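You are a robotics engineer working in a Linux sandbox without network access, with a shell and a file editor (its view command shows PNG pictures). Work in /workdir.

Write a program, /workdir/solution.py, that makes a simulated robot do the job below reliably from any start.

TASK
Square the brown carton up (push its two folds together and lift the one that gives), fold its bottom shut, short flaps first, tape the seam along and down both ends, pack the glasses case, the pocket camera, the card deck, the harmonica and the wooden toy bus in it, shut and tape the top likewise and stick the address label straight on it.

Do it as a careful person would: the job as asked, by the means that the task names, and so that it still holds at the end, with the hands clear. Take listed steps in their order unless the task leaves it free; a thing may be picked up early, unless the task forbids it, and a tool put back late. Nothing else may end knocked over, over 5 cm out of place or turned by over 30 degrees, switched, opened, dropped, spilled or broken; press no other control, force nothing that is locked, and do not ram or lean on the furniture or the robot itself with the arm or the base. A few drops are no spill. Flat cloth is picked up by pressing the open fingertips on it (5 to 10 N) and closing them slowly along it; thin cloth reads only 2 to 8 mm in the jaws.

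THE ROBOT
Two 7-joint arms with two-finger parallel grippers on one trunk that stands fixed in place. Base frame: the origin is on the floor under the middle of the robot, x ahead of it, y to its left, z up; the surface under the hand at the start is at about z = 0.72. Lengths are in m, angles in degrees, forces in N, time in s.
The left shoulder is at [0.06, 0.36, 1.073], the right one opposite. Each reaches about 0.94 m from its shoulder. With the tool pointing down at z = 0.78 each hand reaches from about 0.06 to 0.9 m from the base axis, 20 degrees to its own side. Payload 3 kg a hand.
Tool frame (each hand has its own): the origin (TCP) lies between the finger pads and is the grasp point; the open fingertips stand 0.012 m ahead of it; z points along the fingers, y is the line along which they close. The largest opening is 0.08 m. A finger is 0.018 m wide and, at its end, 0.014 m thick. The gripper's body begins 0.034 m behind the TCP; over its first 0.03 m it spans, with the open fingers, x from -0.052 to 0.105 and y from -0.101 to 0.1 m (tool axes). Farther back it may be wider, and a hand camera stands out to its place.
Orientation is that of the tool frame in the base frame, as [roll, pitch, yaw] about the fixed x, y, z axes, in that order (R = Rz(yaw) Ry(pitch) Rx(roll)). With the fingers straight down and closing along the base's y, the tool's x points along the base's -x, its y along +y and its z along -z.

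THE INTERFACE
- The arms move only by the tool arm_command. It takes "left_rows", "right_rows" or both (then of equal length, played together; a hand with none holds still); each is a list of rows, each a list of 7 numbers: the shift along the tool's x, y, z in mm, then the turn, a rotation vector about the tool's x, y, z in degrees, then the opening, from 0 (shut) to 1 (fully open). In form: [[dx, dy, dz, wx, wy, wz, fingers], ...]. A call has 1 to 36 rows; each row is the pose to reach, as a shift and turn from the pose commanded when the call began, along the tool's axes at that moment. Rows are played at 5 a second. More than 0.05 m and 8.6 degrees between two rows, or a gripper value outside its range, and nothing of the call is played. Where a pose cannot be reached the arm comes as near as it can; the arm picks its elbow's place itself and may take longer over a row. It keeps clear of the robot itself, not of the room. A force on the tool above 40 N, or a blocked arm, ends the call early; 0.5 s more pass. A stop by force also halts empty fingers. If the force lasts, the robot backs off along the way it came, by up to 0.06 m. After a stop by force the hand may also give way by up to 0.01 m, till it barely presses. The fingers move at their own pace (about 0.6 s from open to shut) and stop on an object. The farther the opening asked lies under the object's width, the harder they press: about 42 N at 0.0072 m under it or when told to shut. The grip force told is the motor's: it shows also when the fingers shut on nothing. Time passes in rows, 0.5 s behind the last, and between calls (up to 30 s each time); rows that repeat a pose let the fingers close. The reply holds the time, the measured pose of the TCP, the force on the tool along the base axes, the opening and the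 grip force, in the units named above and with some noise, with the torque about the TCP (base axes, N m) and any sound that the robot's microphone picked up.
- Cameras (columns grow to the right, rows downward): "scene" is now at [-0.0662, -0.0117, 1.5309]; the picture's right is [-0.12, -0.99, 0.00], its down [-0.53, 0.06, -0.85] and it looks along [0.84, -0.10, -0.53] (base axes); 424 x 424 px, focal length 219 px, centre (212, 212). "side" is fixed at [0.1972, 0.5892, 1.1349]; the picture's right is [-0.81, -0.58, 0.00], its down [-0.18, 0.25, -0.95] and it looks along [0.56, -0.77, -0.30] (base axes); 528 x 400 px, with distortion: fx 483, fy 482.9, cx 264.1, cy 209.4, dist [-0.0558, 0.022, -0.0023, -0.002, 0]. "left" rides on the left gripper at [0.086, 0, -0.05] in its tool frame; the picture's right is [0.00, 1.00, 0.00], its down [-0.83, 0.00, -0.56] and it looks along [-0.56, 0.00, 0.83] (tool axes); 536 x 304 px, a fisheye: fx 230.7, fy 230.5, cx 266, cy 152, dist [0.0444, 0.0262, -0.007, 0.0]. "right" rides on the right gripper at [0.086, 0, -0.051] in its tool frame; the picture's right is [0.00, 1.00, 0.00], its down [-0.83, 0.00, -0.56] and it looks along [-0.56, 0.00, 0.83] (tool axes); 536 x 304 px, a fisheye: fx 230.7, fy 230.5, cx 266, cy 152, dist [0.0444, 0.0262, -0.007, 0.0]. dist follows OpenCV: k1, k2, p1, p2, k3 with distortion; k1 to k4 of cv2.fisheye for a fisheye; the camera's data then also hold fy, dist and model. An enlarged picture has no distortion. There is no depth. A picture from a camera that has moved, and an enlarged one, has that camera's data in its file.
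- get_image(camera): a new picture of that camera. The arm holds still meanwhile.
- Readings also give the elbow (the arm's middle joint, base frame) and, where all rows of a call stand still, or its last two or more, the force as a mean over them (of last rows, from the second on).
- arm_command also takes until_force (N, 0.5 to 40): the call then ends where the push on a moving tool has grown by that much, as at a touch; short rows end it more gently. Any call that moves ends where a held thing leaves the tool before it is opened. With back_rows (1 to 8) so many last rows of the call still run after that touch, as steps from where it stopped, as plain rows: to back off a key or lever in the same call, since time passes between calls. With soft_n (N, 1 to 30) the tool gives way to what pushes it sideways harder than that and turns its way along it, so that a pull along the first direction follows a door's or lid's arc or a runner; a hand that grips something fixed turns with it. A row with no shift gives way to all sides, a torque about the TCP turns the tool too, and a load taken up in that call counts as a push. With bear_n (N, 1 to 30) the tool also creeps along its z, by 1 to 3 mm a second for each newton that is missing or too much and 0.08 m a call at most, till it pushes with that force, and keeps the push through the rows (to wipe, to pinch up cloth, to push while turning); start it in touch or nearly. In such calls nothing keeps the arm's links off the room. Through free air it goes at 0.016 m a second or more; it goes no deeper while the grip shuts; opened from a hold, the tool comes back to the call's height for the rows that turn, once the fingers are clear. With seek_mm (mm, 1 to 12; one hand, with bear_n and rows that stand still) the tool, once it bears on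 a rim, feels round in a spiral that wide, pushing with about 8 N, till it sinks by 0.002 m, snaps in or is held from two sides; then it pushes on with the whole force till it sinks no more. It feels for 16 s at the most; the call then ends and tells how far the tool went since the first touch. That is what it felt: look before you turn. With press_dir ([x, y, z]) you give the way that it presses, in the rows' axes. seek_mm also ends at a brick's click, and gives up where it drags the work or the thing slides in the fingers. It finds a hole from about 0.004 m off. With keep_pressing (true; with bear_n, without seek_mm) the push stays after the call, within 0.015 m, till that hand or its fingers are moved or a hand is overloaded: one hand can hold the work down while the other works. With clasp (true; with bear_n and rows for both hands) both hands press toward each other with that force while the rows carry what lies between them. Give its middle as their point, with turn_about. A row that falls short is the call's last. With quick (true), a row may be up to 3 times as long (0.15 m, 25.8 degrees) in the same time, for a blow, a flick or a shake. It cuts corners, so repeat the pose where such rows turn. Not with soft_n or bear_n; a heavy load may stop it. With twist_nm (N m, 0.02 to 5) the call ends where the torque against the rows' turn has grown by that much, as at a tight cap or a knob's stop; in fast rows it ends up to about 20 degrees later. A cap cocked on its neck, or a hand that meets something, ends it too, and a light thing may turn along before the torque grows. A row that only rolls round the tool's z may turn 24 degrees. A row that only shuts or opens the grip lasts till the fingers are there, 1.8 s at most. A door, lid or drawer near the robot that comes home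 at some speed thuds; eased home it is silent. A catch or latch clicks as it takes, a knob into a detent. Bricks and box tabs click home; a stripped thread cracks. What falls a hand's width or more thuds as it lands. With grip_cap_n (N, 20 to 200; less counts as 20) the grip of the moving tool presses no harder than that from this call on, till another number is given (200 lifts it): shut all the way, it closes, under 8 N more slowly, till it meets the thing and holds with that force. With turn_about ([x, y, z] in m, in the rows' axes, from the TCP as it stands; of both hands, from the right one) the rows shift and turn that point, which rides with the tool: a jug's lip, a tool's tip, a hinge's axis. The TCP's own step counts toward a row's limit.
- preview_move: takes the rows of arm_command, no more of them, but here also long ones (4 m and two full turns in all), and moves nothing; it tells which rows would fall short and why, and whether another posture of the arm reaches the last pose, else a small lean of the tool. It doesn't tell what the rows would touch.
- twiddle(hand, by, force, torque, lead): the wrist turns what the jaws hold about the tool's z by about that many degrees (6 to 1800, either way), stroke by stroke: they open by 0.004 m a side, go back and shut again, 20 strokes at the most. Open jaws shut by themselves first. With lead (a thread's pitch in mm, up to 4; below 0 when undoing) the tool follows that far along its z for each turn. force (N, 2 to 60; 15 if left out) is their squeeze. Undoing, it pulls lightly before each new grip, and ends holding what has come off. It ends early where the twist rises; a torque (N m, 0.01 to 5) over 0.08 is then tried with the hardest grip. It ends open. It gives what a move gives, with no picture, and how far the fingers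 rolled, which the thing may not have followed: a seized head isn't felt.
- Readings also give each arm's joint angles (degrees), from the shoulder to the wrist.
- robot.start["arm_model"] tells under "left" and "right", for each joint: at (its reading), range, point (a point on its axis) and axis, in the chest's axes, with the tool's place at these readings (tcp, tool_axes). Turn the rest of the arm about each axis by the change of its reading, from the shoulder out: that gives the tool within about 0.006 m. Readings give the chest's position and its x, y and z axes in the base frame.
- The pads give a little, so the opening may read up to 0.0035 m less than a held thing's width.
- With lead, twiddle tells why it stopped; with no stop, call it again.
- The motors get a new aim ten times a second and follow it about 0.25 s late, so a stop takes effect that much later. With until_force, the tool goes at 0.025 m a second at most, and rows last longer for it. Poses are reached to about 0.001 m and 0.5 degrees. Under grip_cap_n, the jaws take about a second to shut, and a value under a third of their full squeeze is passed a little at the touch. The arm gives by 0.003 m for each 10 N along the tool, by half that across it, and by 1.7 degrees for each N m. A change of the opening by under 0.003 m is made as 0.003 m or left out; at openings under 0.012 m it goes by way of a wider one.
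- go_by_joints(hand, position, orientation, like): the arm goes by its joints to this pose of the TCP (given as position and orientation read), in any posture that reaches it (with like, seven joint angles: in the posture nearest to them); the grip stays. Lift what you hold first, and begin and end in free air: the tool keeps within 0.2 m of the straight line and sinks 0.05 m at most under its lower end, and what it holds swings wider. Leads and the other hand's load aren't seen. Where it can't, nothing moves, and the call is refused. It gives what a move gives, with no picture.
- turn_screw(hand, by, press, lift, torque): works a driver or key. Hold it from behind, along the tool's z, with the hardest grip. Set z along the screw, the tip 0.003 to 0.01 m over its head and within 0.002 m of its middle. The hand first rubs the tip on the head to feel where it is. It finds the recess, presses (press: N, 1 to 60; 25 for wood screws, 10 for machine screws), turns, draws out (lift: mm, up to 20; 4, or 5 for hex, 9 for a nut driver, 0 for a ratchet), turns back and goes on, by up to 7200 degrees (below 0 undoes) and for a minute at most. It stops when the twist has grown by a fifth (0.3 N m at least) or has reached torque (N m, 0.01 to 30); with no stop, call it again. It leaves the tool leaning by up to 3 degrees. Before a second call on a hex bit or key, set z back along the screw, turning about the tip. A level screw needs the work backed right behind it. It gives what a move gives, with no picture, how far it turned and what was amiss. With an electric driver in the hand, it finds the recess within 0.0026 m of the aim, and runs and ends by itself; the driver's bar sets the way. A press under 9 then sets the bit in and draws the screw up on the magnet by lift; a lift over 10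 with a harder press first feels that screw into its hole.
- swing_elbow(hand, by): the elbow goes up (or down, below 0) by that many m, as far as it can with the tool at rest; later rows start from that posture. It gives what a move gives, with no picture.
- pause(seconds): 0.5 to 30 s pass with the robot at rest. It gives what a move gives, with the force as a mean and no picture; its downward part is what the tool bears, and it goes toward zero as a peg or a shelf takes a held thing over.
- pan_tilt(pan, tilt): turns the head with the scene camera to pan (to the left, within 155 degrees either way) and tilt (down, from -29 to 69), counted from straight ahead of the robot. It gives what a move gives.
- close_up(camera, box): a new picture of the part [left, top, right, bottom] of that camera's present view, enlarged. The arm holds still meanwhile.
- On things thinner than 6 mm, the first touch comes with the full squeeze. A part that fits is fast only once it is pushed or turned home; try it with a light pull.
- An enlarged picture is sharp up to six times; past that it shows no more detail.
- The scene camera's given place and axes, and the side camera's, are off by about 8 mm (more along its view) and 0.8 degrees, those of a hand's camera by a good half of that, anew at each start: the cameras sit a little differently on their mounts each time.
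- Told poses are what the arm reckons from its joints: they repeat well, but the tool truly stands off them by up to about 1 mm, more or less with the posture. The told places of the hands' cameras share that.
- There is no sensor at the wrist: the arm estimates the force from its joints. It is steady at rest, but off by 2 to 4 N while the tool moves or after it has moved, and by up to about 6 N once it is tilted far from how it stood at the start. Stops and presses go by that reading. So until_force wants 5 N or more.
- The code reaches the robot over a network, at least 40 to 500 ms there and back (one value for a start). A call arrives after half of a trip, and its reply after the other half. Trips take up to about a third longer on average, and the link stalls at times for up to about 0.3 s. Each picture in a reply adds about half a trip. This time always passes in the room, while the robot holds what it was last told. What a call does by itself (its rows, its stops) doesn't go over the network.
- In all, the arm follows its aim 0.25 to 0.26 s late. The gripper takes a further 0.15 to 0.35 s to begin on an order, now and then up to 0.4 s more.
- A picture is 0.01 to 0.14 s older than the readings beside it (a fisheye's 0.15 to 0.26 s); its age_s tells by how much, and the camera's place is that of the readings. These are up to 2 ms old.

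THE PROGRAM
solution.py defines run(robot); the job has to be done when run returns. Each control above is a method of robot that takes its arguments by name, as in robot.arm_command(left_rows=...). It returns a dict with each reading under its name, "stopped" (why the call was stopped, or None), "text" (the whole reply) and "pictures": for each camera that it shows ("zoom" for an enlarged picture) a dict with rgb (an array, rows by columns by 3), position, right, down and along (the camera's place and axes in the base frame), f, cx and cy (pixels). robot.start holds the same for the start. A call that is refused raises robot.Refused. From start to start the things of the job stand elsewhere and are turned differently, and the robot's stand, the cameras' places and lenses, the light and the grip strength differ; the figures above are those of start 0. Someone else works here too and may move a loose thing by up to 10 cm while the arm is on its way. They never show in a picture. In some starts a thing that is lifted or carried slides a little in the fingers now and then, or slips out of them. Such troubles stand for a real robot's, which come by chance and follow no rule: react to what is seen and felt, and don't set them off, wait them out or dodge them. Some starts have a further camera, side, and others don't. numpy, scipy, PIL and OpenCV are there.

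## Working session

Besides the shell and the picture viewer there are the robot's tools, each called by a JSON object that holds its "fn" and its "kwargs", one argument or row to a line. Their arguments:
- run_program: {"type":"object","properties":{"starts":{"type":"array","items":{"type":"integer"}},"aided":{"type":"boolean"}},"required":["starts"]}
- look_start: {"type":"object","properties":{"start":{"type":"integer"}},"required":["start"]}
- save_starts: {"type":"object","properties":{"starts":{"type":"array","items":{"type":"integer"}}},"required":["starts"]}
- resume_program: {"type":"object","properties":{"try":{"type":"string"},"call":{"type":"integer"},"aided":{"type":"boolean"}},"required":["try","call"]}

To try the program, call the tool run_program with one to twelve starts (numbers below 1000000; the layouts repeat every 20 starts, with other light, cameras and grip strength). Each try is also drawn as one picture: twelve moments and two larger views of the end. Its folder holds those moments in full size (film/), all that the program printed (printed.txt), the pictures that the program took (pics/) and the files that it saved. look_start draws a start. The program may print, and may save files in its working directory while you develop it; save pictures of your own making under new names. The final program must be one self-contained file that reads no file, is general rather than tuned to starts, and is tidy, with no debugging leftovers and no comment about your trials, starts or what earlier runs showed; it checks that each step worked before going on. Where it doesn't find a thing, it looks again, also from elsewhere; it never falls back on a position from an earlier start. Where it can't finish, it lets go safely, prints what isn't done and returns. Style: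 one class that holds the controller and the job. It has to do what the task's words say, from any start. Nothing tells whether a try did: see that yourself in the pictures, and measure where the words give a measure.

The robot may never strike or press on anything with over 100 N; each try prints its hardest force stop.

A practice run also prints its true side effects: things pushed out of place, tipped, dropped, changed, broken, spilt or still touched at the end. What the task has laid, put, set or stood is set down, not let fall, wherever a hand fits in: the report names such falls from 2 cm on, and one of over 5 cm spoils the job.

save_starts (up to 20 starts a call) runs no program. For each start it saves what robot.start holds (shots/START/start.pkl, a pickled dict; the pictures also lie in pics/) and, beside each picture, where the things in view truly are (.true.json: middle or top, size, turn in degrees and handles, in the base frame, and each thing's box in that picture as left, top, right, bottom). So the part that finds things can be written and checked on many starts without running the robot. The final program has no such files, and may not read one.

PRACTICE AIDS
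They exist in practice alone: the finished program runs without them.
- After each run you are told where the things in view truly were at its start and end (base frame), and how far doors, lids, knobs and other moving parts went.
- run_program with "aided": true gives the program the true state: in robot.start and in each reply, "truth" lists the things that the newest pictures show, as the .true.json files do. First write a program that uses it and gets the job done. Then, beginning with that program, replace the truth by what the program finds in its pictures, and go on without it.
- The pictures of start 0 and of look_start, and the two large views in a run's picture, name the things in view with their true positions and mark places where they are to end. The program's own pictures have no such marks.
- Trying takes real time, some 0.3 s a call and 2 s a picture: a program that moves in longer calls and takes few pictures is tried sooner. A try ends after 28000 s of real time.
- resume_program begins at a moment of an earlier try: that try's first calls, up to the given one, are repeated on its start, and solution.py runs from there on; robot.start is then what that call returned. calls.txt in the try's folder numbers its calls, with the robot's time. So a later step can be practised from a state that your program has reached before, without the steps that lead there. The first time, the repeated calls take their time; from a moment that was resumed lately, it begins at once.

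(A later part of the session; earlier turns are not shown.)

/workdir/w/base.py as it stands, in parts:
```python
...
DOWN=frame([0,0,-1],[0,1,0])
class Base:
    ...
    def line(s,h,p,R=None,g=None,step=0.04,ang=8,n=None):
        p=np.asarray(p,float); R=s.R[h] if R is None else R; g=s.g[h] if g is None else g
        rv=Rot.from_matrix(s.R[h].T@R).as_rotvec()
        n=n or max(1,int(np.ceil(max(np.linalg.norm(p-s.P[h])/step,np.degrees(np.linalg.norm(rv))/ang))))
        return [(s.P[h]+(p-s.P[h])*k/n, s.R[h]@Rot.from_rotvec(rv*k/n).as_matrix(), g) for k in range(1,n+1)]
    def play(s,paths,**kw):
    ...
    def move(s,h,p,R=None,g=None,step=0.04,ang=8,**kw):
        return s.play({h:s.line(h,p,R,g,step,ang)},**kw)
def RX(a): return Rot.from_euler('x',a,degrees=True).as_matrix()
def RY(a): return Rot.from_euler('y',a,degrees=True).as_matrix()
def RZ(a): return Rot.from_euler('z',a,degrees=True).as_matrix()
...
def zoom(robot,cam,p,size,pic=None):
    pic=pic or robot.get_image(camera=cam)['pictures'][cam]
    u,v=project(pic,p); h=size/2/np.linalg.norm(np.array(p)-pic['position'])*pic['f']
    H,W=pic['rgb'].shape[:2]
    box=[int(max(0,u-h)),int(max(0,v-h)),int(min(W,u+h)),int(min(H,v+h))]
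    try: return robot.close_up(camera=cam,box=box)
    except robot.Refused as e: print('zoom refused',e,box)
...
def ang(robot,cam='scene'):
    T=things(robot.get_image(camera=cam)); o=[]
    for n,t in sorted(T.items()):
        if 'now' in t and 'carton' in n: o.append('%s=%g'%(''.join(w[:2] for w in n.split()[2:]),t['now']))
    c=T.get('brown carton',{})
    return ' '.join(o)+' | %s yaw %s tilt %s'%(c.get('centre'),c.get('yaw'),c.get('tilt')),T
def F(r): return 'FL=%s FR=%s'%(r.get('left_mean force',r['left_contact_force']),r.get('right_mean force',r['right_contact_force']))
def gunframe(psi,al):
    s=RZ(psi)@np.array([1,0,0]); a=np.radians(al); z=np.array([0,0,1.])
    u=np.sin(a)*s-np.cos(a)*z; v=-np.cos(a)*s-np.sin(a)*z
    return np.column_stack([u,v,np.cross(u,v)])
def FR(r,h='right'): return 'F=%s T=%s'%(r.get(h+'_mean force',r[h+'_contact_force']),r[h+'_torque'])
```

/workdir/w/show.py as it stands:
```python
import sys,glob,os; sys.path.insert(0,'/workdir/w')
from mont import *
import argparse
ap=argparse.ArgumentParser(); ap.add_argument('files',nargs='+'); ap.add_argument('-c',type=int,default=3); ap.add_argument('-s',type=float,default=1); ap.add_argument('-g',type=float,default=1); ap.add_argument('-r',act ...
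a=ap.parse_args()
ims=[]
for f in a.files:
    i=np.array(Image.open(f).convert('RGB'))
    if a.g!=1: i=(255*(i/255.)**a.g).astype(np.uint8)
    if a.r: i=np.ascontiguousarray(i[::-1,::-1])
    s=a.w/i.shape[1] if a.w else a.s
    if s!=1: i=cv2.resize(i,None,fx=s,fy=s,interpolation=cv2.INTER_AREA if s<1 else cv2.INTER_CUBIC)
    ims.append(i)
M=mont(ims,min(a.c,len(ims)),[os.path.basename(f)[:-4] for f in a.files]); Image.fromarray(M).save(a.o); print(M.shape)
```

{"fn": "run_program", "kwargs": {
  "starts": [1],
  "aided": true
}}

```text
start 1: the program ran to its end; ended at 67 s after 61 calls; force stops 0; side effects: parcel left is still touched; parcel left bottom is still touched; parcel gun is still touched; picture: runs/011_start1/film.png
truly, at the start (base frame, m): brown carton middle [0.705, -0.11, 0.731], turned -90.0 degrees; glasses case middle [0.87, 0.12, 0.746], turned -90.0 degrees; brown carton inside top [0.66, -0.11, 0.812], turned -90.0 degrees; pocket camera middle [0.77, 0.195, 0.743], turned -90.0 degrees; card deck middle [0.77, 0.074, 0.738], turned -90.0 degrees; harmonica middle [0.66, 0.12, 0.739], turned -90.0 degrees; wooden toy bus middle [0.695, -0.465, 0.746], turned -90.0 degrees; address label middle [0.825, -0.475, 0.804], turned -90.0 degrees; brown carton back bottom flap middle [0.614, -0.27, 0.74], turned to 0.0 degrees (shut 90.0, open 0.0); brown carton front bottom flap middle [0.614, -0.11, 0.731], turned to 0.0 degrees (shut 90.0, open 0.0); brown carton left bottom flap middle [0.618, -0.08, 0.737], turned to 0.0 degrees (shut 90.0, open 0.0); brown carton back wall middle [0.705, -0.27, 0.74], turned to 178.0 degrees (shut 90.0, open 0.0); brown carton left wall middle [0.705, -0.08, 0.737], turned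 to 2.0 degrees (shut 90.0, open 0.0); green work board middle [0.735, -0.21, 0.724], turned -90.0 degrees; brown carton back top flap middle [0.796, -0.27, 0.74], turned to 0.0 degrees (shut 90.0, open 0.0); brown carton left top flap middle [0.792, -0.08, 0.737], turned to 0.0 degrees (shut 90.0, open 0.0)
truly, at the end (base frame, m): brown carton middle [0.707, -0.112, 0.731], turned -90.0 degrees; glasses case middle [0.87, 0.12, 0.746], turned -90.0 degrees; brown carton inside top [0.662, -0.112, 0.812], turned -90.0 degrees; pocket camera middle [0.77, 0.195, 0.743], turned -90.0 degrees; card deck middle [0.77, 0.074, 0.738], turned -90.0 degrees; harmonica middle [0.66, 0.12, 0.739], turned -90.0 degrees; wooden toy bus middle [0.695, -0.465, 0.746], turned -90.0 degrees; address label middle [0.825, -0.475, 0.804], turned -90.0 degrees; brown carton left bottom flap middle [0.619, -0.081, 0.737], turned to 0.0 degrees (shut 90.0, open 0.0); brown carton left wall middle [0.707, -0.082, 0.737], turned to 2.0 degrees (shut 90.0, open 0.0); red tape gun middle [0.7, -0.199, 0.941], turned -2.0 degrees; brown carton front bottom flap middle [0.615, -0.111, 0.731], turned to 0.0 degrees (shut 90.0, open 0.0); brown carton left top flap middle [0.794, -0.082, 0.737], turned to 0.0 degrees (shut 90.0, open 0.0); brown carton front top flap middle [0.798, -0.112, 0.731], turned to 0.0 degrees (shut 90.0, open 0.0); green work board middle [0.735, -0.21, 0.724], turned -90.0 degrees; brown carton back wall middle [0.706, -0.272, 0.74], turned to 178.0 degrees (shut 90.0, open 0.0)
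truly, parts that move: brown carton back bottom flap turns from 90 (shut) to 0 (open) degrees: 0 at the start, 0 to 0 on the way, 0 at the end; brown carton front bottom flap turns from 90 (shut) to 0 (open) degrees: 0 at the start, 0 to 0 on the way, 0 at the end; brown carton left bottom flap turns from 90 (shut) to 0 (open) degrees: 0 at the start, 0 to 0 on the way, 0 at the end; brown carton back wall turns from 90 (shut) to 0 (open) degrees: 178 at the start, 178 to 178 on the way, 178 at the end; brown carton left wall turns from 90 (shut) to 0 (open) degrees: 2 at the start, 2 to 2 on the way, 2 at the end; brown carton back top flap turns from 90 (shut) to 0 (open) degrees: 0 at the start, 0 to 0 on the way, 0 at the end; brown carton left top flap turns from 90 (shut) to 0 (open) degrees: 0 at the start, 0 to 0 on the way, 0 at the end; brown carton right bottom flap turns from 90 (shut) to 0 (open) degrees: -0 at the start, -0 to -0 on the way, -0 at the end
r t=8.0 p=[0.6794, -0.6222, 0.7575] F=[-1.0, 0.9, 5.1] T=[-0.2, 0.55, 0.06] gap=0.0562 q=[-25, 45, 4, 107, 25, 10, -47]
r t=11.5 p=[0.68, -0.6222, 0.7577] F=[-0.9, -1.6, 3.6] T=[0.12, 0.23, 0.04] gap=0.0218 q=[-25, 45, 4, 107, 25, 10, -47]
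{'name': 'red tape gun', 'centre': [0.729, -0.605, 0.796], 'size': [0.307, 0.125, 0.058], 'yaw': 0.0, 'tilt': 0, 'foot_top_z': [0.766, 0.827], 'handles': [[0.635, -0.622, 0.796]]}
{'name': 'red tape gun', 'centre': [0.729, -0.582, 0.951], 'size': [0.307, 0.125, 0.058], 'yaw': 0.0, 'tilt': 1, 'foot_top_z': [0.92, 0.983], 'handles': [[0.635, -0.6, 0.95]]}
{'name': 'red tape gun', 'centre': [0.78, -0.199, 0.95], 'size': [0.307, 0.125, 0.058], 'yaw': -3.0, 'tilt': 89, 'foot_top_z': [0.784, 1.116], 'handles': [[0.732, -0.197, 1.032]]} [ 0.74696572 -0.198       0.99017028]
F=[-6.6, 4.5, 14.9] T=[-0.07, -0.02, 0.01]
0.763 F=[2.91, -0.05, -3.55] T=[-0.03, 0.29, 0.43]
0.761 F=[2.32, 0.34, -3.1] T=[0.07, 0.32, 0.3]
0.759 F=[3.45, 0.06, -2.99] T=[-0.04, 0.31, 0.53]
0.757 F=[2.8, -0.24, -4.51] T=[0.12, 0.39, 0.39]
0.755 F=[3.55, 0.46, -3.84] T=[0.07, 0.42, 0.56]
0.753 F=[3.24, 1.03, 0.24] T=[0.05, 0.25, 0.63]
0.751 F=[2.05, 0.96, 4.48] T=[0.02, 0.21, 0.54]
0.775 F=[2.53, -0.54, 2.75] T=[0.21, 0.19, 0.3] F=[-1.38, 1.22, 12.85] T=[-0.09, -0.05, 0.04]
0.77 F=[4.06, 0.53, 2.96] T=[0.29, 0.11, 0.4] F=[-1.29, 1.17, 12.81] T=[-0.1, -0.05, 0.04]
0.76 F=[4.92, -0.41, 2.38] T=[0.38, 0.07, 0.45] F=[-1.16, 1.1, 12.76] T=[-0.09, -0.05, 0.05]
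0.74 F=[4.11, -0.9, 4.1] T=[0.37, 0.01, 0.37] F=[-0.99, 1.06, 12.67] T=[-0.09, -0.05, 0.08]
0.7 F=[4.93, 0.39, 2.83] T=[0.47, 0.07, 0.37] F=[-0.93, 0.87, 12.61] T=[-0.08, -0.07, 0.06]
up 0.005 F=[4.5, -0.64, -4.83] T=[0.31, 0.39, 0.42]
up 0.01 F=[3.45, 0.65, -6.22] T=[0.27, 0.41, 0.3]
up 0.02 F=[2.61, 0.84, -6.55] T=[0.29, 0.33, 0.14]
up 0.04 F=[2.88, -0.18, -5.67] T=[0.16, 0.33, 0.24]
```

```bash
cd /workdir; python3 w/show.py runs/011_start1/pics/*zoom.png $(ls runs/011_start1/pics/*right.png | tail -1) -g 0.7 -w 480 -c 3; tail -3 runs/011_start1/calls.txt
```

```text
(960, 1440, 3)
59 67.0 s pause
60 67.1 s get_image
61 67.2 s close_up
```

View /workdir/w/v.png

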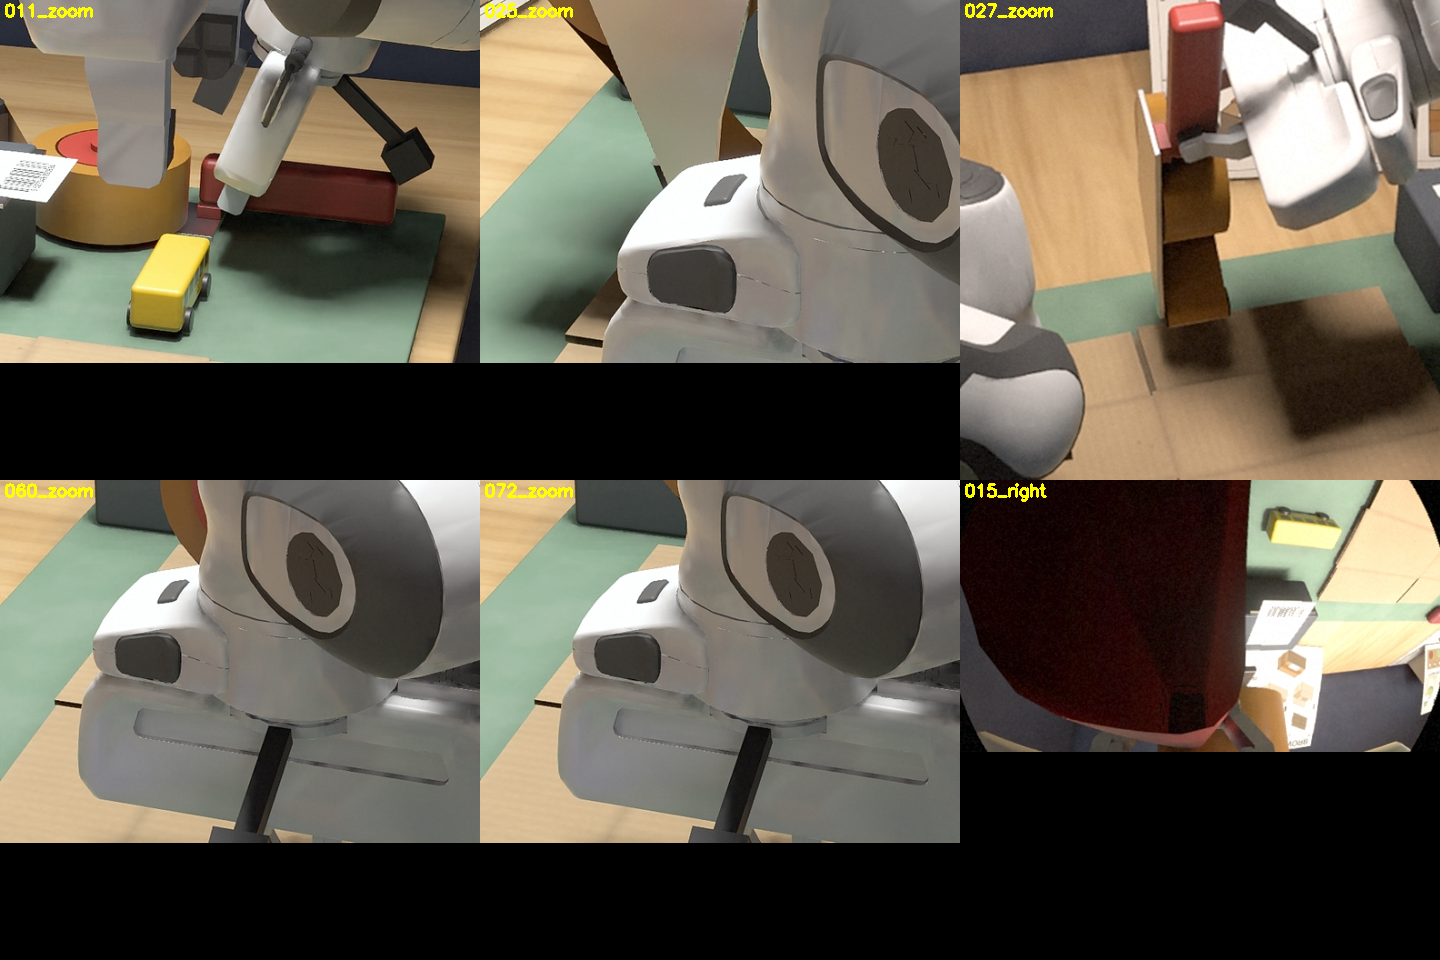

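```bash
cd /workdir
cat w/base.py > solution.py; cat >> solution.py <<'EOF'
def run(robot):
    b=Base(robot)
    TG=RY(-20)@DOWN; P=np.array([0.68,-0.622,0.756]); tcpG=P-[0.870,-0.656,0.758]
    def gun(roller,al,psi=180):
        G=gunframe(psi,al); return np.array(roller)+G@tcpG,G@TG
    b.P['right'],b.R['right']=gun([0.70,-0.20,0.791],-20); b.g={'left':0.0,'right':0.0}
    pic=robot.get_image(camera='scene')['pictures']['scene']
    def look(): zoom(robot,'scene',[0.70,-0.2,0.77],0.28,pic)
    look()
    b.move('right',*gun([0.62,-0.20,0.765],-20),step=0.01); print(FR(robot.pause(seconds=0.6))); look()
    for al,z in ((10,0.765),(30,0.765),(40,0.768),(50,0.778),(55,0.785),(60,0.79),(65,0.795),(70,0.80),(80,0.81)):
        b.move('right',*gun([0.60,-0.20,z],al),step=0.01,ang=4); print(al,FR(robot.pause(seconds=0.6)))
        if al in(30,55,65,80): look()
    b.move('right',*gun([0.60,-0.20,0.9],30),step=0.01,ang=4); print(FR(robot.pause(seconds=0.6))); look()
EOF
```

```text
(no output)
```

{"fn": "resume_program", "kwargs": {
  "try": "011_start1",
  "call": 61,
  "aided": true
}}

```text
start 1: the program ran to its end; ended at 101 s after 30 calls; force stops 0; side effects: parcel left is still touched; parcel left bottom is still touched; parcel gun is still touched; picture: runs/012_start1/film.png
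truly, at the start (base frame, m): brown carton middle [0.705, -0.11, 0.731], turned -90.0 degrees; glasses case middle [0.87, 0.12, 0.746], turned -90.0 degrees; brown carton inside top [0.66, -0.11, 0.812], turned -90.0 degrees; pocket camera middle [0.77, 0.195, 0.743], turned -90.0 degrees; card deck middle [0.77, 0.074, 0.738], turned -90.0 degrees; harmonica middle [0.66, 0.12, 0.739], turned -90.0 degrees; wooden toy bus middle [0.695, -0.465, 0.746], turned -90.0 degrees; address label middle [0.825, -0.475, 0.804], turned -90.0 degrees; brown carton back bottom flap middle [0.614, -0.27, 0.74], turned to 0.0 degrees (shut 90.0, open 0.0); brown carton front bottom flap middle [0.614, -0.11, 0.731], turned to 0.0 degrees (shut 90.0, open 0.0); brown carton left bottom flap middle [0.618, -0.08, 0.737], turned to 0.0 degrees (shut 90.0, open 0.0); brown carton back wall middle [0.705, -0.27, 0.74], turned to 178.0 degrees (shut 90.0, open 0.0); brown carton left wall middle [0.705, -0.08, 0.737], turned to 2.0 degrees (shut 90.0, open 0.0); green work board middle [0.735, -0.21, 0.724], turned -90.0 degrees; brown carton back top flap middle [0.796, -0.27, 0.74], turned to 0.0 degrees (shut 90.0, open 0.0); brown carton left top flap middle [0.792, -0.08, 0.737], turned to 0.0 degrees (shut 90.0, open 0.0)
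truly, at the end (base frame, m): brown carton middle [0.707, -0.112, 0.731], turned -90.0 degrees; glasses case middle [0.87, 0.12, 0.746], turned -90.0 degrees; brown carton inside top [0.662, -0.112, 0.812], turned -90.0 degrees; pocket camera middle [0.77, 0.195, 0.743], turned -90.0 degrees; card deck middle [0.77, 0.074, 0.738], turned -90.0 degrees; harmonica middle [0.66, 0.12, 0.739], turned -90.0 degrees; wooden toy bus middle [0.695, -0.465, 0.746], turned -90.0 degrees; address label middle [0.825, -0.475, 0.804], turned -90.0 degrees; brown carton left bottom flap middle [0.619, -0.081, 0.737], turned to 0.0 degrees (shut 90.0, open 0.0); brown carton left wall middle [0.707, -0.082, 0.737], turned to 2.0 degrees (shut 90.0, open 0.0); red tape gun middle [0.713, -0.198, 0.991], turned -177.0 degrees; brown carton front bottom flap middle [0.615, -0.111, 0.731], turned to 0.1 degrees (shut 90.0, open 0.0); brown carton left top flap middle [0.794, -0.082, 0.737], turned to 0.0 degrees (shut 90.0, open 0.0); brown carton front top flap middle [0.798, -0.112, 0.731], turned to 0.0 degrees (shut 90.0, open 0.0); green work board middle [0.735, -0.21, 0.724], turned -90.0 degrees; brown carton back wall middle [0.706, -0.272, 0.74], turned to 178.0 degrees (shut 90.0, open 0.0)
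truly, parts that move: brown carton back bottom flap turns from 90 (shut) to 0 (open) degrees: 0 at the start, 0 to 0 on the way, 0 at the end; brown carton front bottom flap turns from 90 (shut) to 0 (open) degrees: 0 at the start, 0 to 0.1 on the way, 0.1 at the end; brown carton left bottom flap turns from 90 (shut) to 0 (open) degrees: 0 at the start, 0 to 0 on the way, 0 at the end; brown carton back wall turns from 90 (shut) to 0 (open) degrees: 178 at the start, 178 to 178 on the way, 178 at the end; brown carton left wall turns from 90 (shut) to 0 (open) degrees: 2 at the start, 2 to 2 on the way, 2 at the end; brown carton back top flap turns from 90 (shut) to 0 (open) degrees: 0 at the start, 0 to 0.5 on the way, 0.5 at the end; brown carton left top flap turns from 90 (shut) to 0 (open) degrees: 0 at the start, 0 to 0 on the way, 0 at the end; brown carton front top flap turns from 90 (shut) to 0 (open) degrees: 0 at the start, 0 to 0 on the way, 0 at the end
F=[3.7, 0.77, -4.9] T=[0.22, 0.34, 0.41]
10 F=[1.64, -0.07, -4.2] T=[0.08, 0.22, 0.36]
30 F=[2.13, -1.24, -4.76] T=[0.13, 0.07, 0.25]
40 F=[3.18, -1.33, -4.46] T=[0.26, -0.01, 0.4]
50 F=[2.83, -0.71, -3.68] T=[-0.02, -0.01, 0.48]
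55 F=[3.66, -0.92, 0.57] T=[0.06, 0.1, 0.42]
NOTE right hand out of reach, approached as far as the arm can: row 2 (row 2: joint 7 at its end (1 is at the shoulder); short by 0.006 m and 2.0 degrees)
60 F=[4.59, -2.01, 4.35] T=[0.21, 0.46, 0.34]
NOTE right hand out of reach, approached as far as the arm can: row 1 (row 1: joint 7 at its end (1 is at the shoulder); short by 0.006 m and 2.0 degrees)
65 F=[5.31, -2.18, 5.42] T=[0.22, 0.33, 0.47]
NOTE right hand out of reach, approached as far as the arm can: row 1 (row 1: joint 7 at its end (1 is at the shoulder); short by 0.007 m and 2.0 degrees)
OFF right [ 0.79  -0.198  0.833] [0.7761, -0.1976, 0.8612]
70 F=[2.95, -3.47, 6.71] T=[0.28, 0.92, 0.66]
NOTE right hand out of reach, approached as far as the arm can: row 1 (row 1: joint 7 at its end (1 is at the shoulder); short by 0.008 m and 3.0 degrees)
OFF right [ 0.793 -0.198  0.81 ] [0.7762, -0.1983, 0.8611]
80 F=[3.64, -2.47, 8.27] T=[0.24, 0.77, 0.62]
F=[3.8, -0.46, -4.17] T=[0.17, 0.25, 0.45]
```

```bash
cd /workdir; python3 w/show.py $(ls runs/012_start1/pics/*zoom.png | tail -7) -g 0.7 -w 400 -c 4
```

```text
(800, 1600, 3)
```

View /workdir/w/v.png

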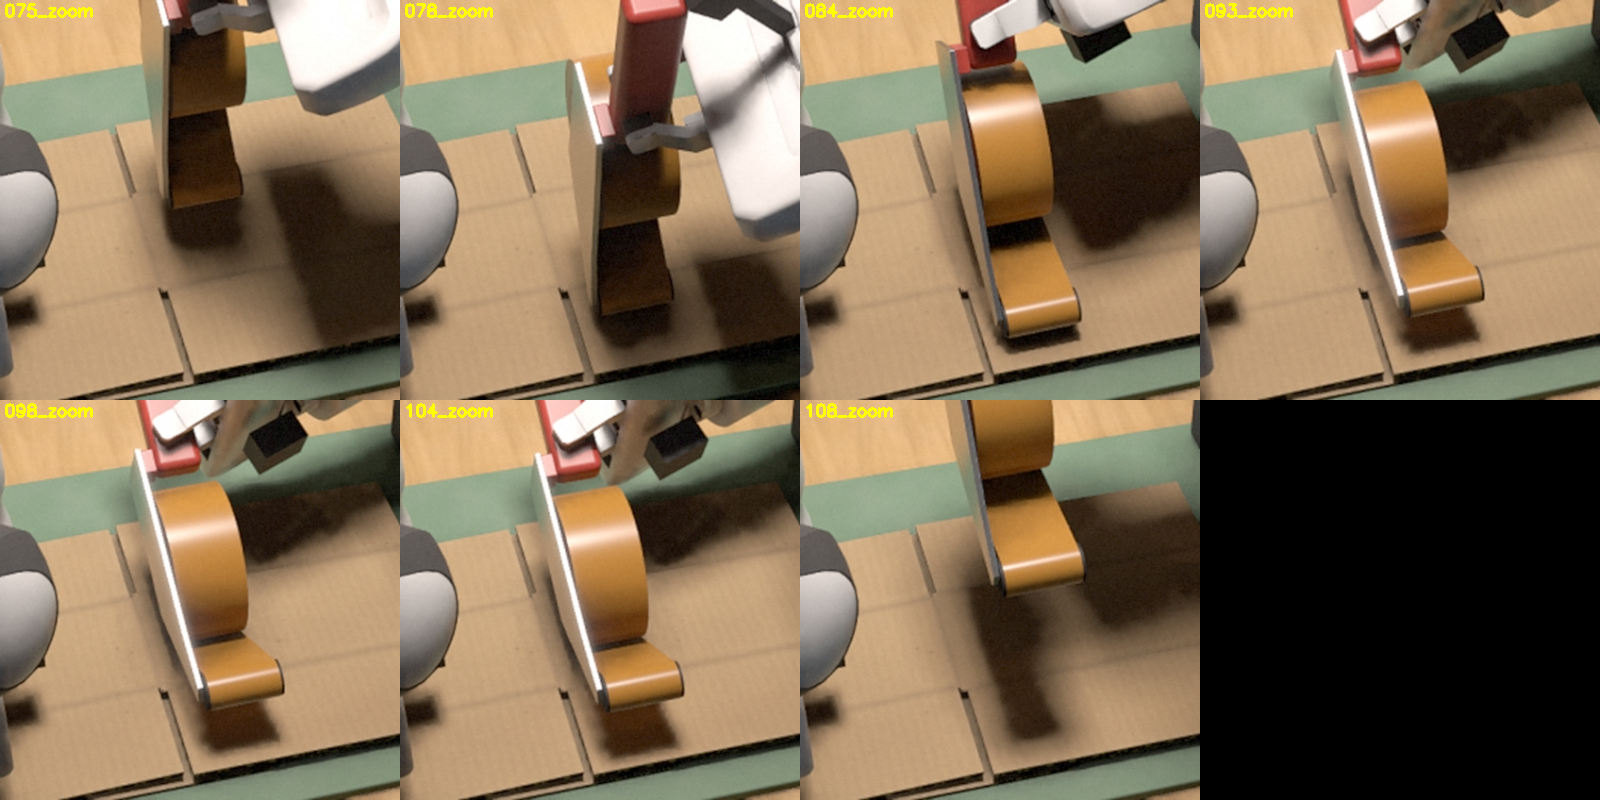

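```bash
cd /workdir; grep -n "" runs/011_start1/calls.txt | sed -n 8,22p | tr '\n' ';'; cat w/base.py > solution.py; cat >> solution.py <<'EOF'
def run(robot):
    b=Base(robot)
    TG=RY(-20)@DOWN; P=np.array([0.68,-0.622,0.756]); tcpG=P-[0.870,-0.656,0.758]
    def gun(roller,al,psi=180):
        G=gunframe(psi,al); return np.array(roller)+G@tcpG,G@TG
    b.P['right'],b.R['right']=gun([0.70,-0.20,0.791],-20); b.g={'left':0.0,'right':0.0}
    b.move('left',[0.66,-0.03,0.9]); b.move('left',[0.55,0.55,0.95],DOWN)
    pic=robot.get_image(camera='side')['pictures']['side']
    def look(p,s=0.2): zoom(robot,'side',p,s,pic)
    for y,al,f in ((-0.08,0,14),(-0.08,30,10),(-0.08,-45,10)):
        b.move('right',*gun([0.73,y,0.78],al)); b.move('right',*gun([0.73,y,0.758],al),step=0.01)
        z=0.758; f0=robot.pause(seconds=1)['right_mean force'][2]
        while z>0.725:
            z-=0.002; b.move('right',*gun([0.73,y,z],al)); r=robot.pause(seconds=0.6)
            if r['right_mean force'][2]-f0>f: break
        print(al,'z %.3f'%z,FR(r)); look([0.73,y,0.76],0.12)
        for x in (0.71,0.62):
            r=b.move('right',*gun([x,y,z],al),step=0.005); r=robot.pause(seconds=0.6); print(x,FR(r))
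        r=b.move('right',*gun([x,y,z+0.03],al),step=0.005); print('up',FR(robot.pause(seconds=0.6)))
        look([0.68,y,0.76])
EOF
```

```text
8:8 11.6 s get_image;9:9 11.7 s close_up;10:10 13.4 s arm_command;11:11 13.5 s get_image;12:12 15.1 s arm_command;13:13 15.2 s get_image;14:14 18.5 s arm_command;15:15 19.9 s arm_command;16:16 20.0 s get_image;17:17 23.1 s arm_command;18:18 24.7 s arm_command;19:19 26.3 s arm_command;20:20 26.4 s get_image;21:21 26.6 s close_up;22:22 26.7 s get_image;
```

{"fn": "resume_program", "kwargs": {
  "try": "011_start1",
  "call": 61
}}

```text
start 1: the program ran to its end; ended at 193 s after 104 calls; force stops 0; side effects: parcel gun is still touched; picture: runs/013_start1/film.png
truly, at the start (base frame, m): brown carton middle [0.705, -0.11, 0.731], turned -90.0 degrees; glasses case middle [0.87, 0.12, 0.746], turned -90.0 degrees; brown carton inside top [0.66, -0.11, 0.812], turned -90.0 degrees; pocket camera middle [0.77, 0.195, 0.743], turned -90.0 degrees; card deck middle [0.77, 0.074, 0.738], turned -90.0 degrees; harmonica middle [0.66, 0.12, 0.739], turned -90.0 degrees; wooden toy bus middle [0.695, -0.465, 0.746], turned -90.0 degrees; address label middle [0.825, -0.475, 0.804], turned -90.0 degrees; brown carton back bottom flap middle [0.614, -0.27, 0.74], turned to 0.0 degrees (shut 90.0, open 0.0); brown carton front bottom flap middle [0.614, -0.11, 0.731], turned to 0.0 degrees (shut 90.0, open 0.0); brown carton left bottom flap middle [0.618, -0.08, 0.737], turned to 0.0 degrees (shut 90.0, open 0.0); brown carton back wall middle [0.705, -0.27, 0.74], turned to 178.0 degrees (shut 90.0, open 0.0); brown carton left wall middle [0.705, -0.08, 0.737], turned to 2.0 degrees (shut 90.0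, open 0.0); green work board middle [0.735, -0.21, 0.724], turned -90.0 degrees; brown carton back top flap middle [0.796, -0.27, 0.74], turned to 0.0 degrees (shut 90.0, open 0.0); brown carton left top flap middle [0.792, -0.08, 0.737], turned to 0.0 degrees (shut 90.0, open 0.0)
truly, at the end (base frame, m): brown carton middle [0.706, -0.112, 0.731], turned -90.0 degrees; glasses case middle [0.87, 0.12, 0.746], turned -90.0 degrees; pocket camera middle [0.77, 0.195, 0.743], turned -90.0 degrees; card deck middle [0.77, 0.074, 0.738], turned -90.0 degrees; harmonica middle [0.66, 0.12, 0.739], turned -90.0 degrees; address label middle [0.825, -0.475, 0.804], turned -90.0 degrees; red tape gun middle [0.553, -0.081, 0.909], turned -5.0 degrees; brown carton left bottom flap middle [0.619, -0.081, 0.737], turned to 0.4 degrees (shut 90.0, open 0.0); brown carton front bottom flap middle [0.615, -0.112, 0.731], turned to -0.0 degrees (shut 90.0, open 0.0); brown carton left wall middle [0.706, -0.082, 0.737], turned to 2.0 degrees (shut 90.0, open 0.0); brown carton back bottom flap middle [0.614, -0.271, 0.74], turned to 0.0 degrees (shut 90.0, open 0.0); cotton pad jar middle [0.785, 0.59, 0.751], turned -90.0 degrees; round guest soap middle [0.775, 0.51, 0.73], turned -90.0 degrees; green work board middle [0.735, -0.21, 0.724], turned -90.0 degrees; brown carton back wall middle [0.706, -0.272, 0.74], turned to 178.0 degrees (shut 90.0, open 0.0); small soap dish middle [0.785, 0.43, 0.732], turned -90.0 degrees
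truly, parts that move: brown carton back bottom flap turns from 90 (shut) to 0 (open) degrees: 0 at the start, 0 to 0 on the way, 0 at the end; brown carton front bottom flap turns from 90 (shut) to 0 (open) degrees: 0 at the start, 0 to 0 on the way, -0 at the end; brown carton left bottom flap turns from 90 (shut) to 0 (open) degrees: 0 at the start, 0 to 0.4 on the way, 0.4 at the end; brown carton back wall turns from 90 (shut) to 0 (open) degrees: 178 at the start, 178 to 178 on the way, 178 at the end; brown carton left wall turns from 90 (shut) to 0 (open) degrees: 2 at the start, 2 to 2 on the way, 2 at the end; brown carton back top flap turns from 90 (shut) to 0 (open) degrees: 0 at the start, 0 to 0.5 on the way, 0.4 at the end; brown carton left top flap turns from 90 (shut) to 0 (open) degrees: 0 at the start, 0 to 0 on the way, 0 at the end; brown carton front top flap turns from 90 (shut) to 0 (open) degrees: 0 at the start, 0 to 0 on the way, 0 at the end
d out of reach, approached as far as the arm can: row 1 (row 1: the arm is stretched; short by 0.021 m and 2.0 degrees)
OFF right [ 0.854 -0.078  0.89 ] [0.8273, -0.0822, 0.9222]
NOTE right hand out of reach, approached as far as the arm can: row 1 (row 1: the arm is stretched; short by 0.022 m and 2.0 degrees)
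OFF right [ 0.854 -0.078  0.888] [0.8273, -0.0822, 0.9222]
NOTE right hand out of reach, approached as far as the arm can: row 1 (row 1: the arm is stretched; short by 0.023 m and 2.0 degrees)
OFF right [ 0.854 -0.078  0.886] [0.8273, -0.0822, 0.9222]
NOTE right hand out of reach, approached as far as the arm can: row 1 (row 1: the arm is stretched; short by 0.024 m and 2.0 degrees)
OFF right [ 0.854 -0.078  0.884] [0.8273, -0.0822, 0.9222]
NOTE right hand out of reach, approached as far as the arm can: row 1 (row 1: the arm is stretched; short by 0.025 m and 2.0 degrees)
OFF right [ 0.854 -0.078  0.882] [0.8273, -0.0822, 0.9222]
NOTE right hand out of reach, approached as far as the arm can: row 1 (row 1: the arm is stretched; short by 0.025 m and 2.0 degrees)
OFF right [ 0.854 -0.078  0.88 ] [0.8272, -0.0823, 0.9212]
NOTE right hand out of reach, approached as far as the arm can: row 1 (row 1: the arm is stretched; short by 0.025 m and 2.0 degrees)
OFF right [ 0.854 -0.078  0.878] [0.8277, -0.082, 0.9203]
NOTE right hand out of reach, approached as far as the arm can: row 1 (row 1: the arm is stretched; short by 0.025 m and 1.0 degrees)
OFF right [ 0.854 -0.078  0.876] [0.8275, -0.0825, 0.919]
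NOTE right hand out of reach, approached as far as the arm can: row 1 (row 1: the arm is stretched; short by 0.025 m and 1.0 degrees)
OFF right [ 0.854 -0.078  0.874] [0.8279, -0.0838, 0.9179]
NOTE right hand out of reach, approached as far as the arm can: row 1 (row 1: the arm is stretched; short by 0.026 m and 1.0 degrees)
OFF right [ 0.854 -0.078  0.872] [0.8278, -0.0831, 0.9167]
30 z 0.724 F=[2.73, -0.6, -4.03] T=[0.13, 0.11, 0.45]
NOTE right hand out of reach, approached as far as the arm can: row 2 (row 2: the arm is stretched; short by 0.006 m and 0.0 degrees)
OFF right [ 0.834 -0.078  0.872] [0.8278, -0.0837, 0.9132]
0.71 F=[2.6, -0.39, -4.58] T=[0.08, 0.23, 0.35]
0.62 F=[5.48, -0.31, 5.95] T=[0.34, 1.42, 0.49]
up F=[3.74, -1.04, -6.0] T=[0.34, 0.24, 0.32]
-45 z 0.740 F=[2.87, -0.09, 7.71] T=[0.11, -0.69, 0.64]
0.71 F=[5.03, 0.19, 5.29] T=[0.19, -0.75, 0.53]
0.62 F=[4.95, -0.3, 3.75] T=[0.47, -0.7, 0.52]
up F=[3.17, -0.2, -6.62] T=[0.38, 0.39, 0.23]
```

```bash
cd /workdir; grep -v "NOTE\|OFF" runs/013_start1/printed.txt | head -5; python3 w/show.py $(ls runs/013_start1/pics/*zoom.png | tail -6) -g 0.7 -w 480 -c 3
```

```text
0 z 0.742 F=[3.44, -0.08, 14.92] T=[-0.09, 0.72, 0.38]
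0.71 F=[5.9, -0.02, 14.87] T=[0.09, 0.59, 0.47]
0.62 F=[7.01, -0.14, 19.02] T=[-0.09, 0.65, 0.58]
up F=[3.08, -0.67, -5.12] T=[0.15, 0.25, 0.23]
30 z 0.724 F=[2.73, -0.6, -4.03] T=[0.13, 0.11, 0.45]
(726, 1440, 3)
```

View /workdir/w/v.png

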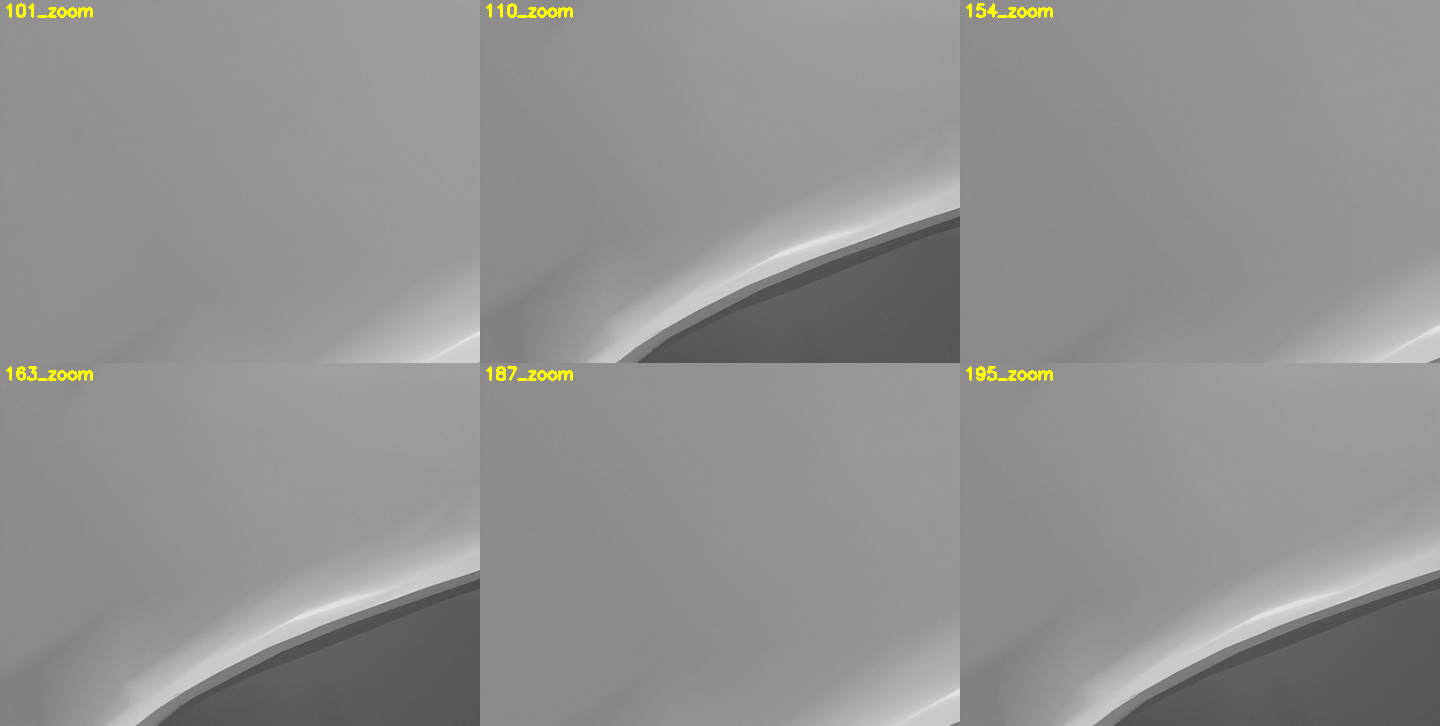

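```bash
cd /workdir; tail -2 runs/013_start1/calls.txt; ls runs/013_start1/film; python3 - <<'EOF'
from PIL import Image
import glob,numpy as np
f=sorted(glob.glob('/workdir/runs/013_start1/film/*'))
im=Image.open(f[-1]); print(im.size)
W,H=im.size
Image.fromarray(np.hstack([np.array(Image.open(x).convert('RGB').crop((W*0.36,H*0.42,W*0.66,H*0.66)).resize((480,384),Image.BICUBIC)) for x in (f[6],f[9],f[-1])])).save('/workdir/w/v.png')
EOF
```

```text
164 193.1 s pause
165 193.2 s close_up
00_67s.png
01_78s.png
02_83s.png
03_95s.png
04_107s.png
05_113s.png
06_126s.png
07_133s.png
08_149s.png
09_166s.png
10_175s.png
11_193s.png
(640, 400)
```

View /workdir/w/v.png

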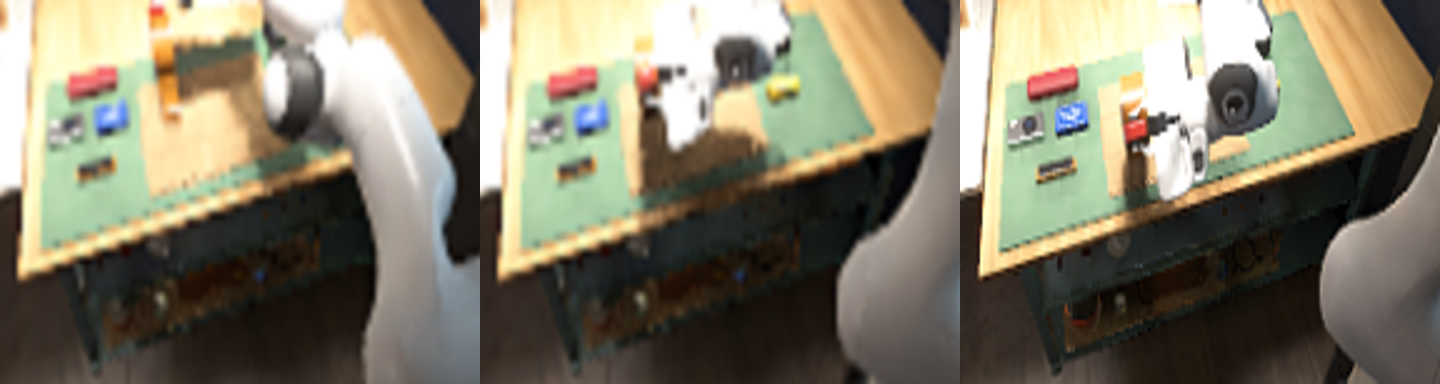

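```bash
cd /workdir
cat w/base.py > solution.py; cat >> solution.py <<'EOF'
def run(robot):
    b=Base(robot)
    robot.pan_tilt(pan=-10,tilt=45)
    x=0.668; zb=0.729
    def poses(th,fl,fr,shift,lamL,lamR,back=0):
        t=np.radians(th)
        A=np.array([x,0.0-shift,zb+0.0035]); C=A+[0,-0.22-0.16*np.cos(t),0.16*np.sin(t)]
        RL=RX(-lamL)@RZ(-90)@DOWN; RR=RX(-lamR)@RZ(90)@DOWN
        l=np.radians(lamL)
        pl=np.array([x,A[1]+0.009+0.004*np.sin(2*l)+back,zb+0.0138+0.0055*np.sin(l)])+np.array(fl)/1800
        r=0.003*np.sin(min(t,np.pi/2))
        pr=C-RR@np.array([-0.009-r,0,0.0045])+np.array(fr)/[1800,1800,3000]
        return (pl,RL,0.0),(pr,RR,0.0)
    def go(*a,n=4,**k):
        L,R=poses(*a,**k); n=max(n,len(b.line('left',*L)),len(b.line('right',*R)))
        b.play({'left':b.line('left',*L,n=n),'right':b.line('right',*R,n=n)})
    L,R=poses(2,[0,12,0],[0,-12,0],0,0,0)
    b.play({'left':b.line('left',L[0]+[0,0,0.06],L[1],0.0),'right':b.line('right',R[0]+[0,0,0.06],R[1],0.0)})
    b.play({'left':b.line('left',*L,step=0.01),'right':b.line('right',*R,step=0.01)})
    go(2,[0,-31,0],[0,31,0],0,0,0,n=10)
    for th,P,T,shift,lamL,lamR in ((5,28,0,0,0,0),(10,22,1,0,0,0),(17,18,2,0,0,3),(25,14,3,0.005,0,8),(35,11,3,0.015,0,16),(45,10,3,0.03,6,25),(55,10,3,0.045,13,33),(65,11,3,0.06,20,38),(75,13,3,0.06,25,40)):
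        t=np.radians(th); fr=np.array([0,P*np.cos(t)+T*np.sin(t),-P*np.sin(t)+T*np.cos(t)])
        go(th,[0,-fr[1]*(1 if th<30 else 0.6),0],fr,shift,lamL,lamR)
        r=robot.pause(seconds=0.5); print(th,F(r),ang(robot)[0].split('lewa')[-1] if th in(10,25,45,65,75) else '')
    zoom(robot,'scene',[0.66,-0.17,0.82],0.45)
    for th,P,back in ((76,13,0.02),(83,10,0.04),(90,8,0.07),(100,6,0.1),(110,5,0.12),(120,4,0.14)):
        t=np.radians(th); T=3; fr=np.array([0,P*np.cos(t)+T*np.sin(t),-P*np.sin(t)+T*np.cos(t)])
        L,R=poses(th,[0,0,0],fr,0.06,25,40)
        b.play({'left':b.line('left',L[0]+[0,back,back],n=4),'right':b.line('right',*R,n=4)})
        r=robot.pause(seconds=0.5); print(th,F(r),ang(robot)[0].split('lewa')[-1])
    zoom(robot,'scene',[0.66,-0.17,0.82],0.45)
    b.move('right',b.P['right']+[0,-0.06,0.06],step=0.008); robot.pause(seconds=1); print(ang(robot)[0])
    zoom(robot,'scene',[0.66,-0.17,0.82],0.45)
EOF
```

```text
(no output)
```

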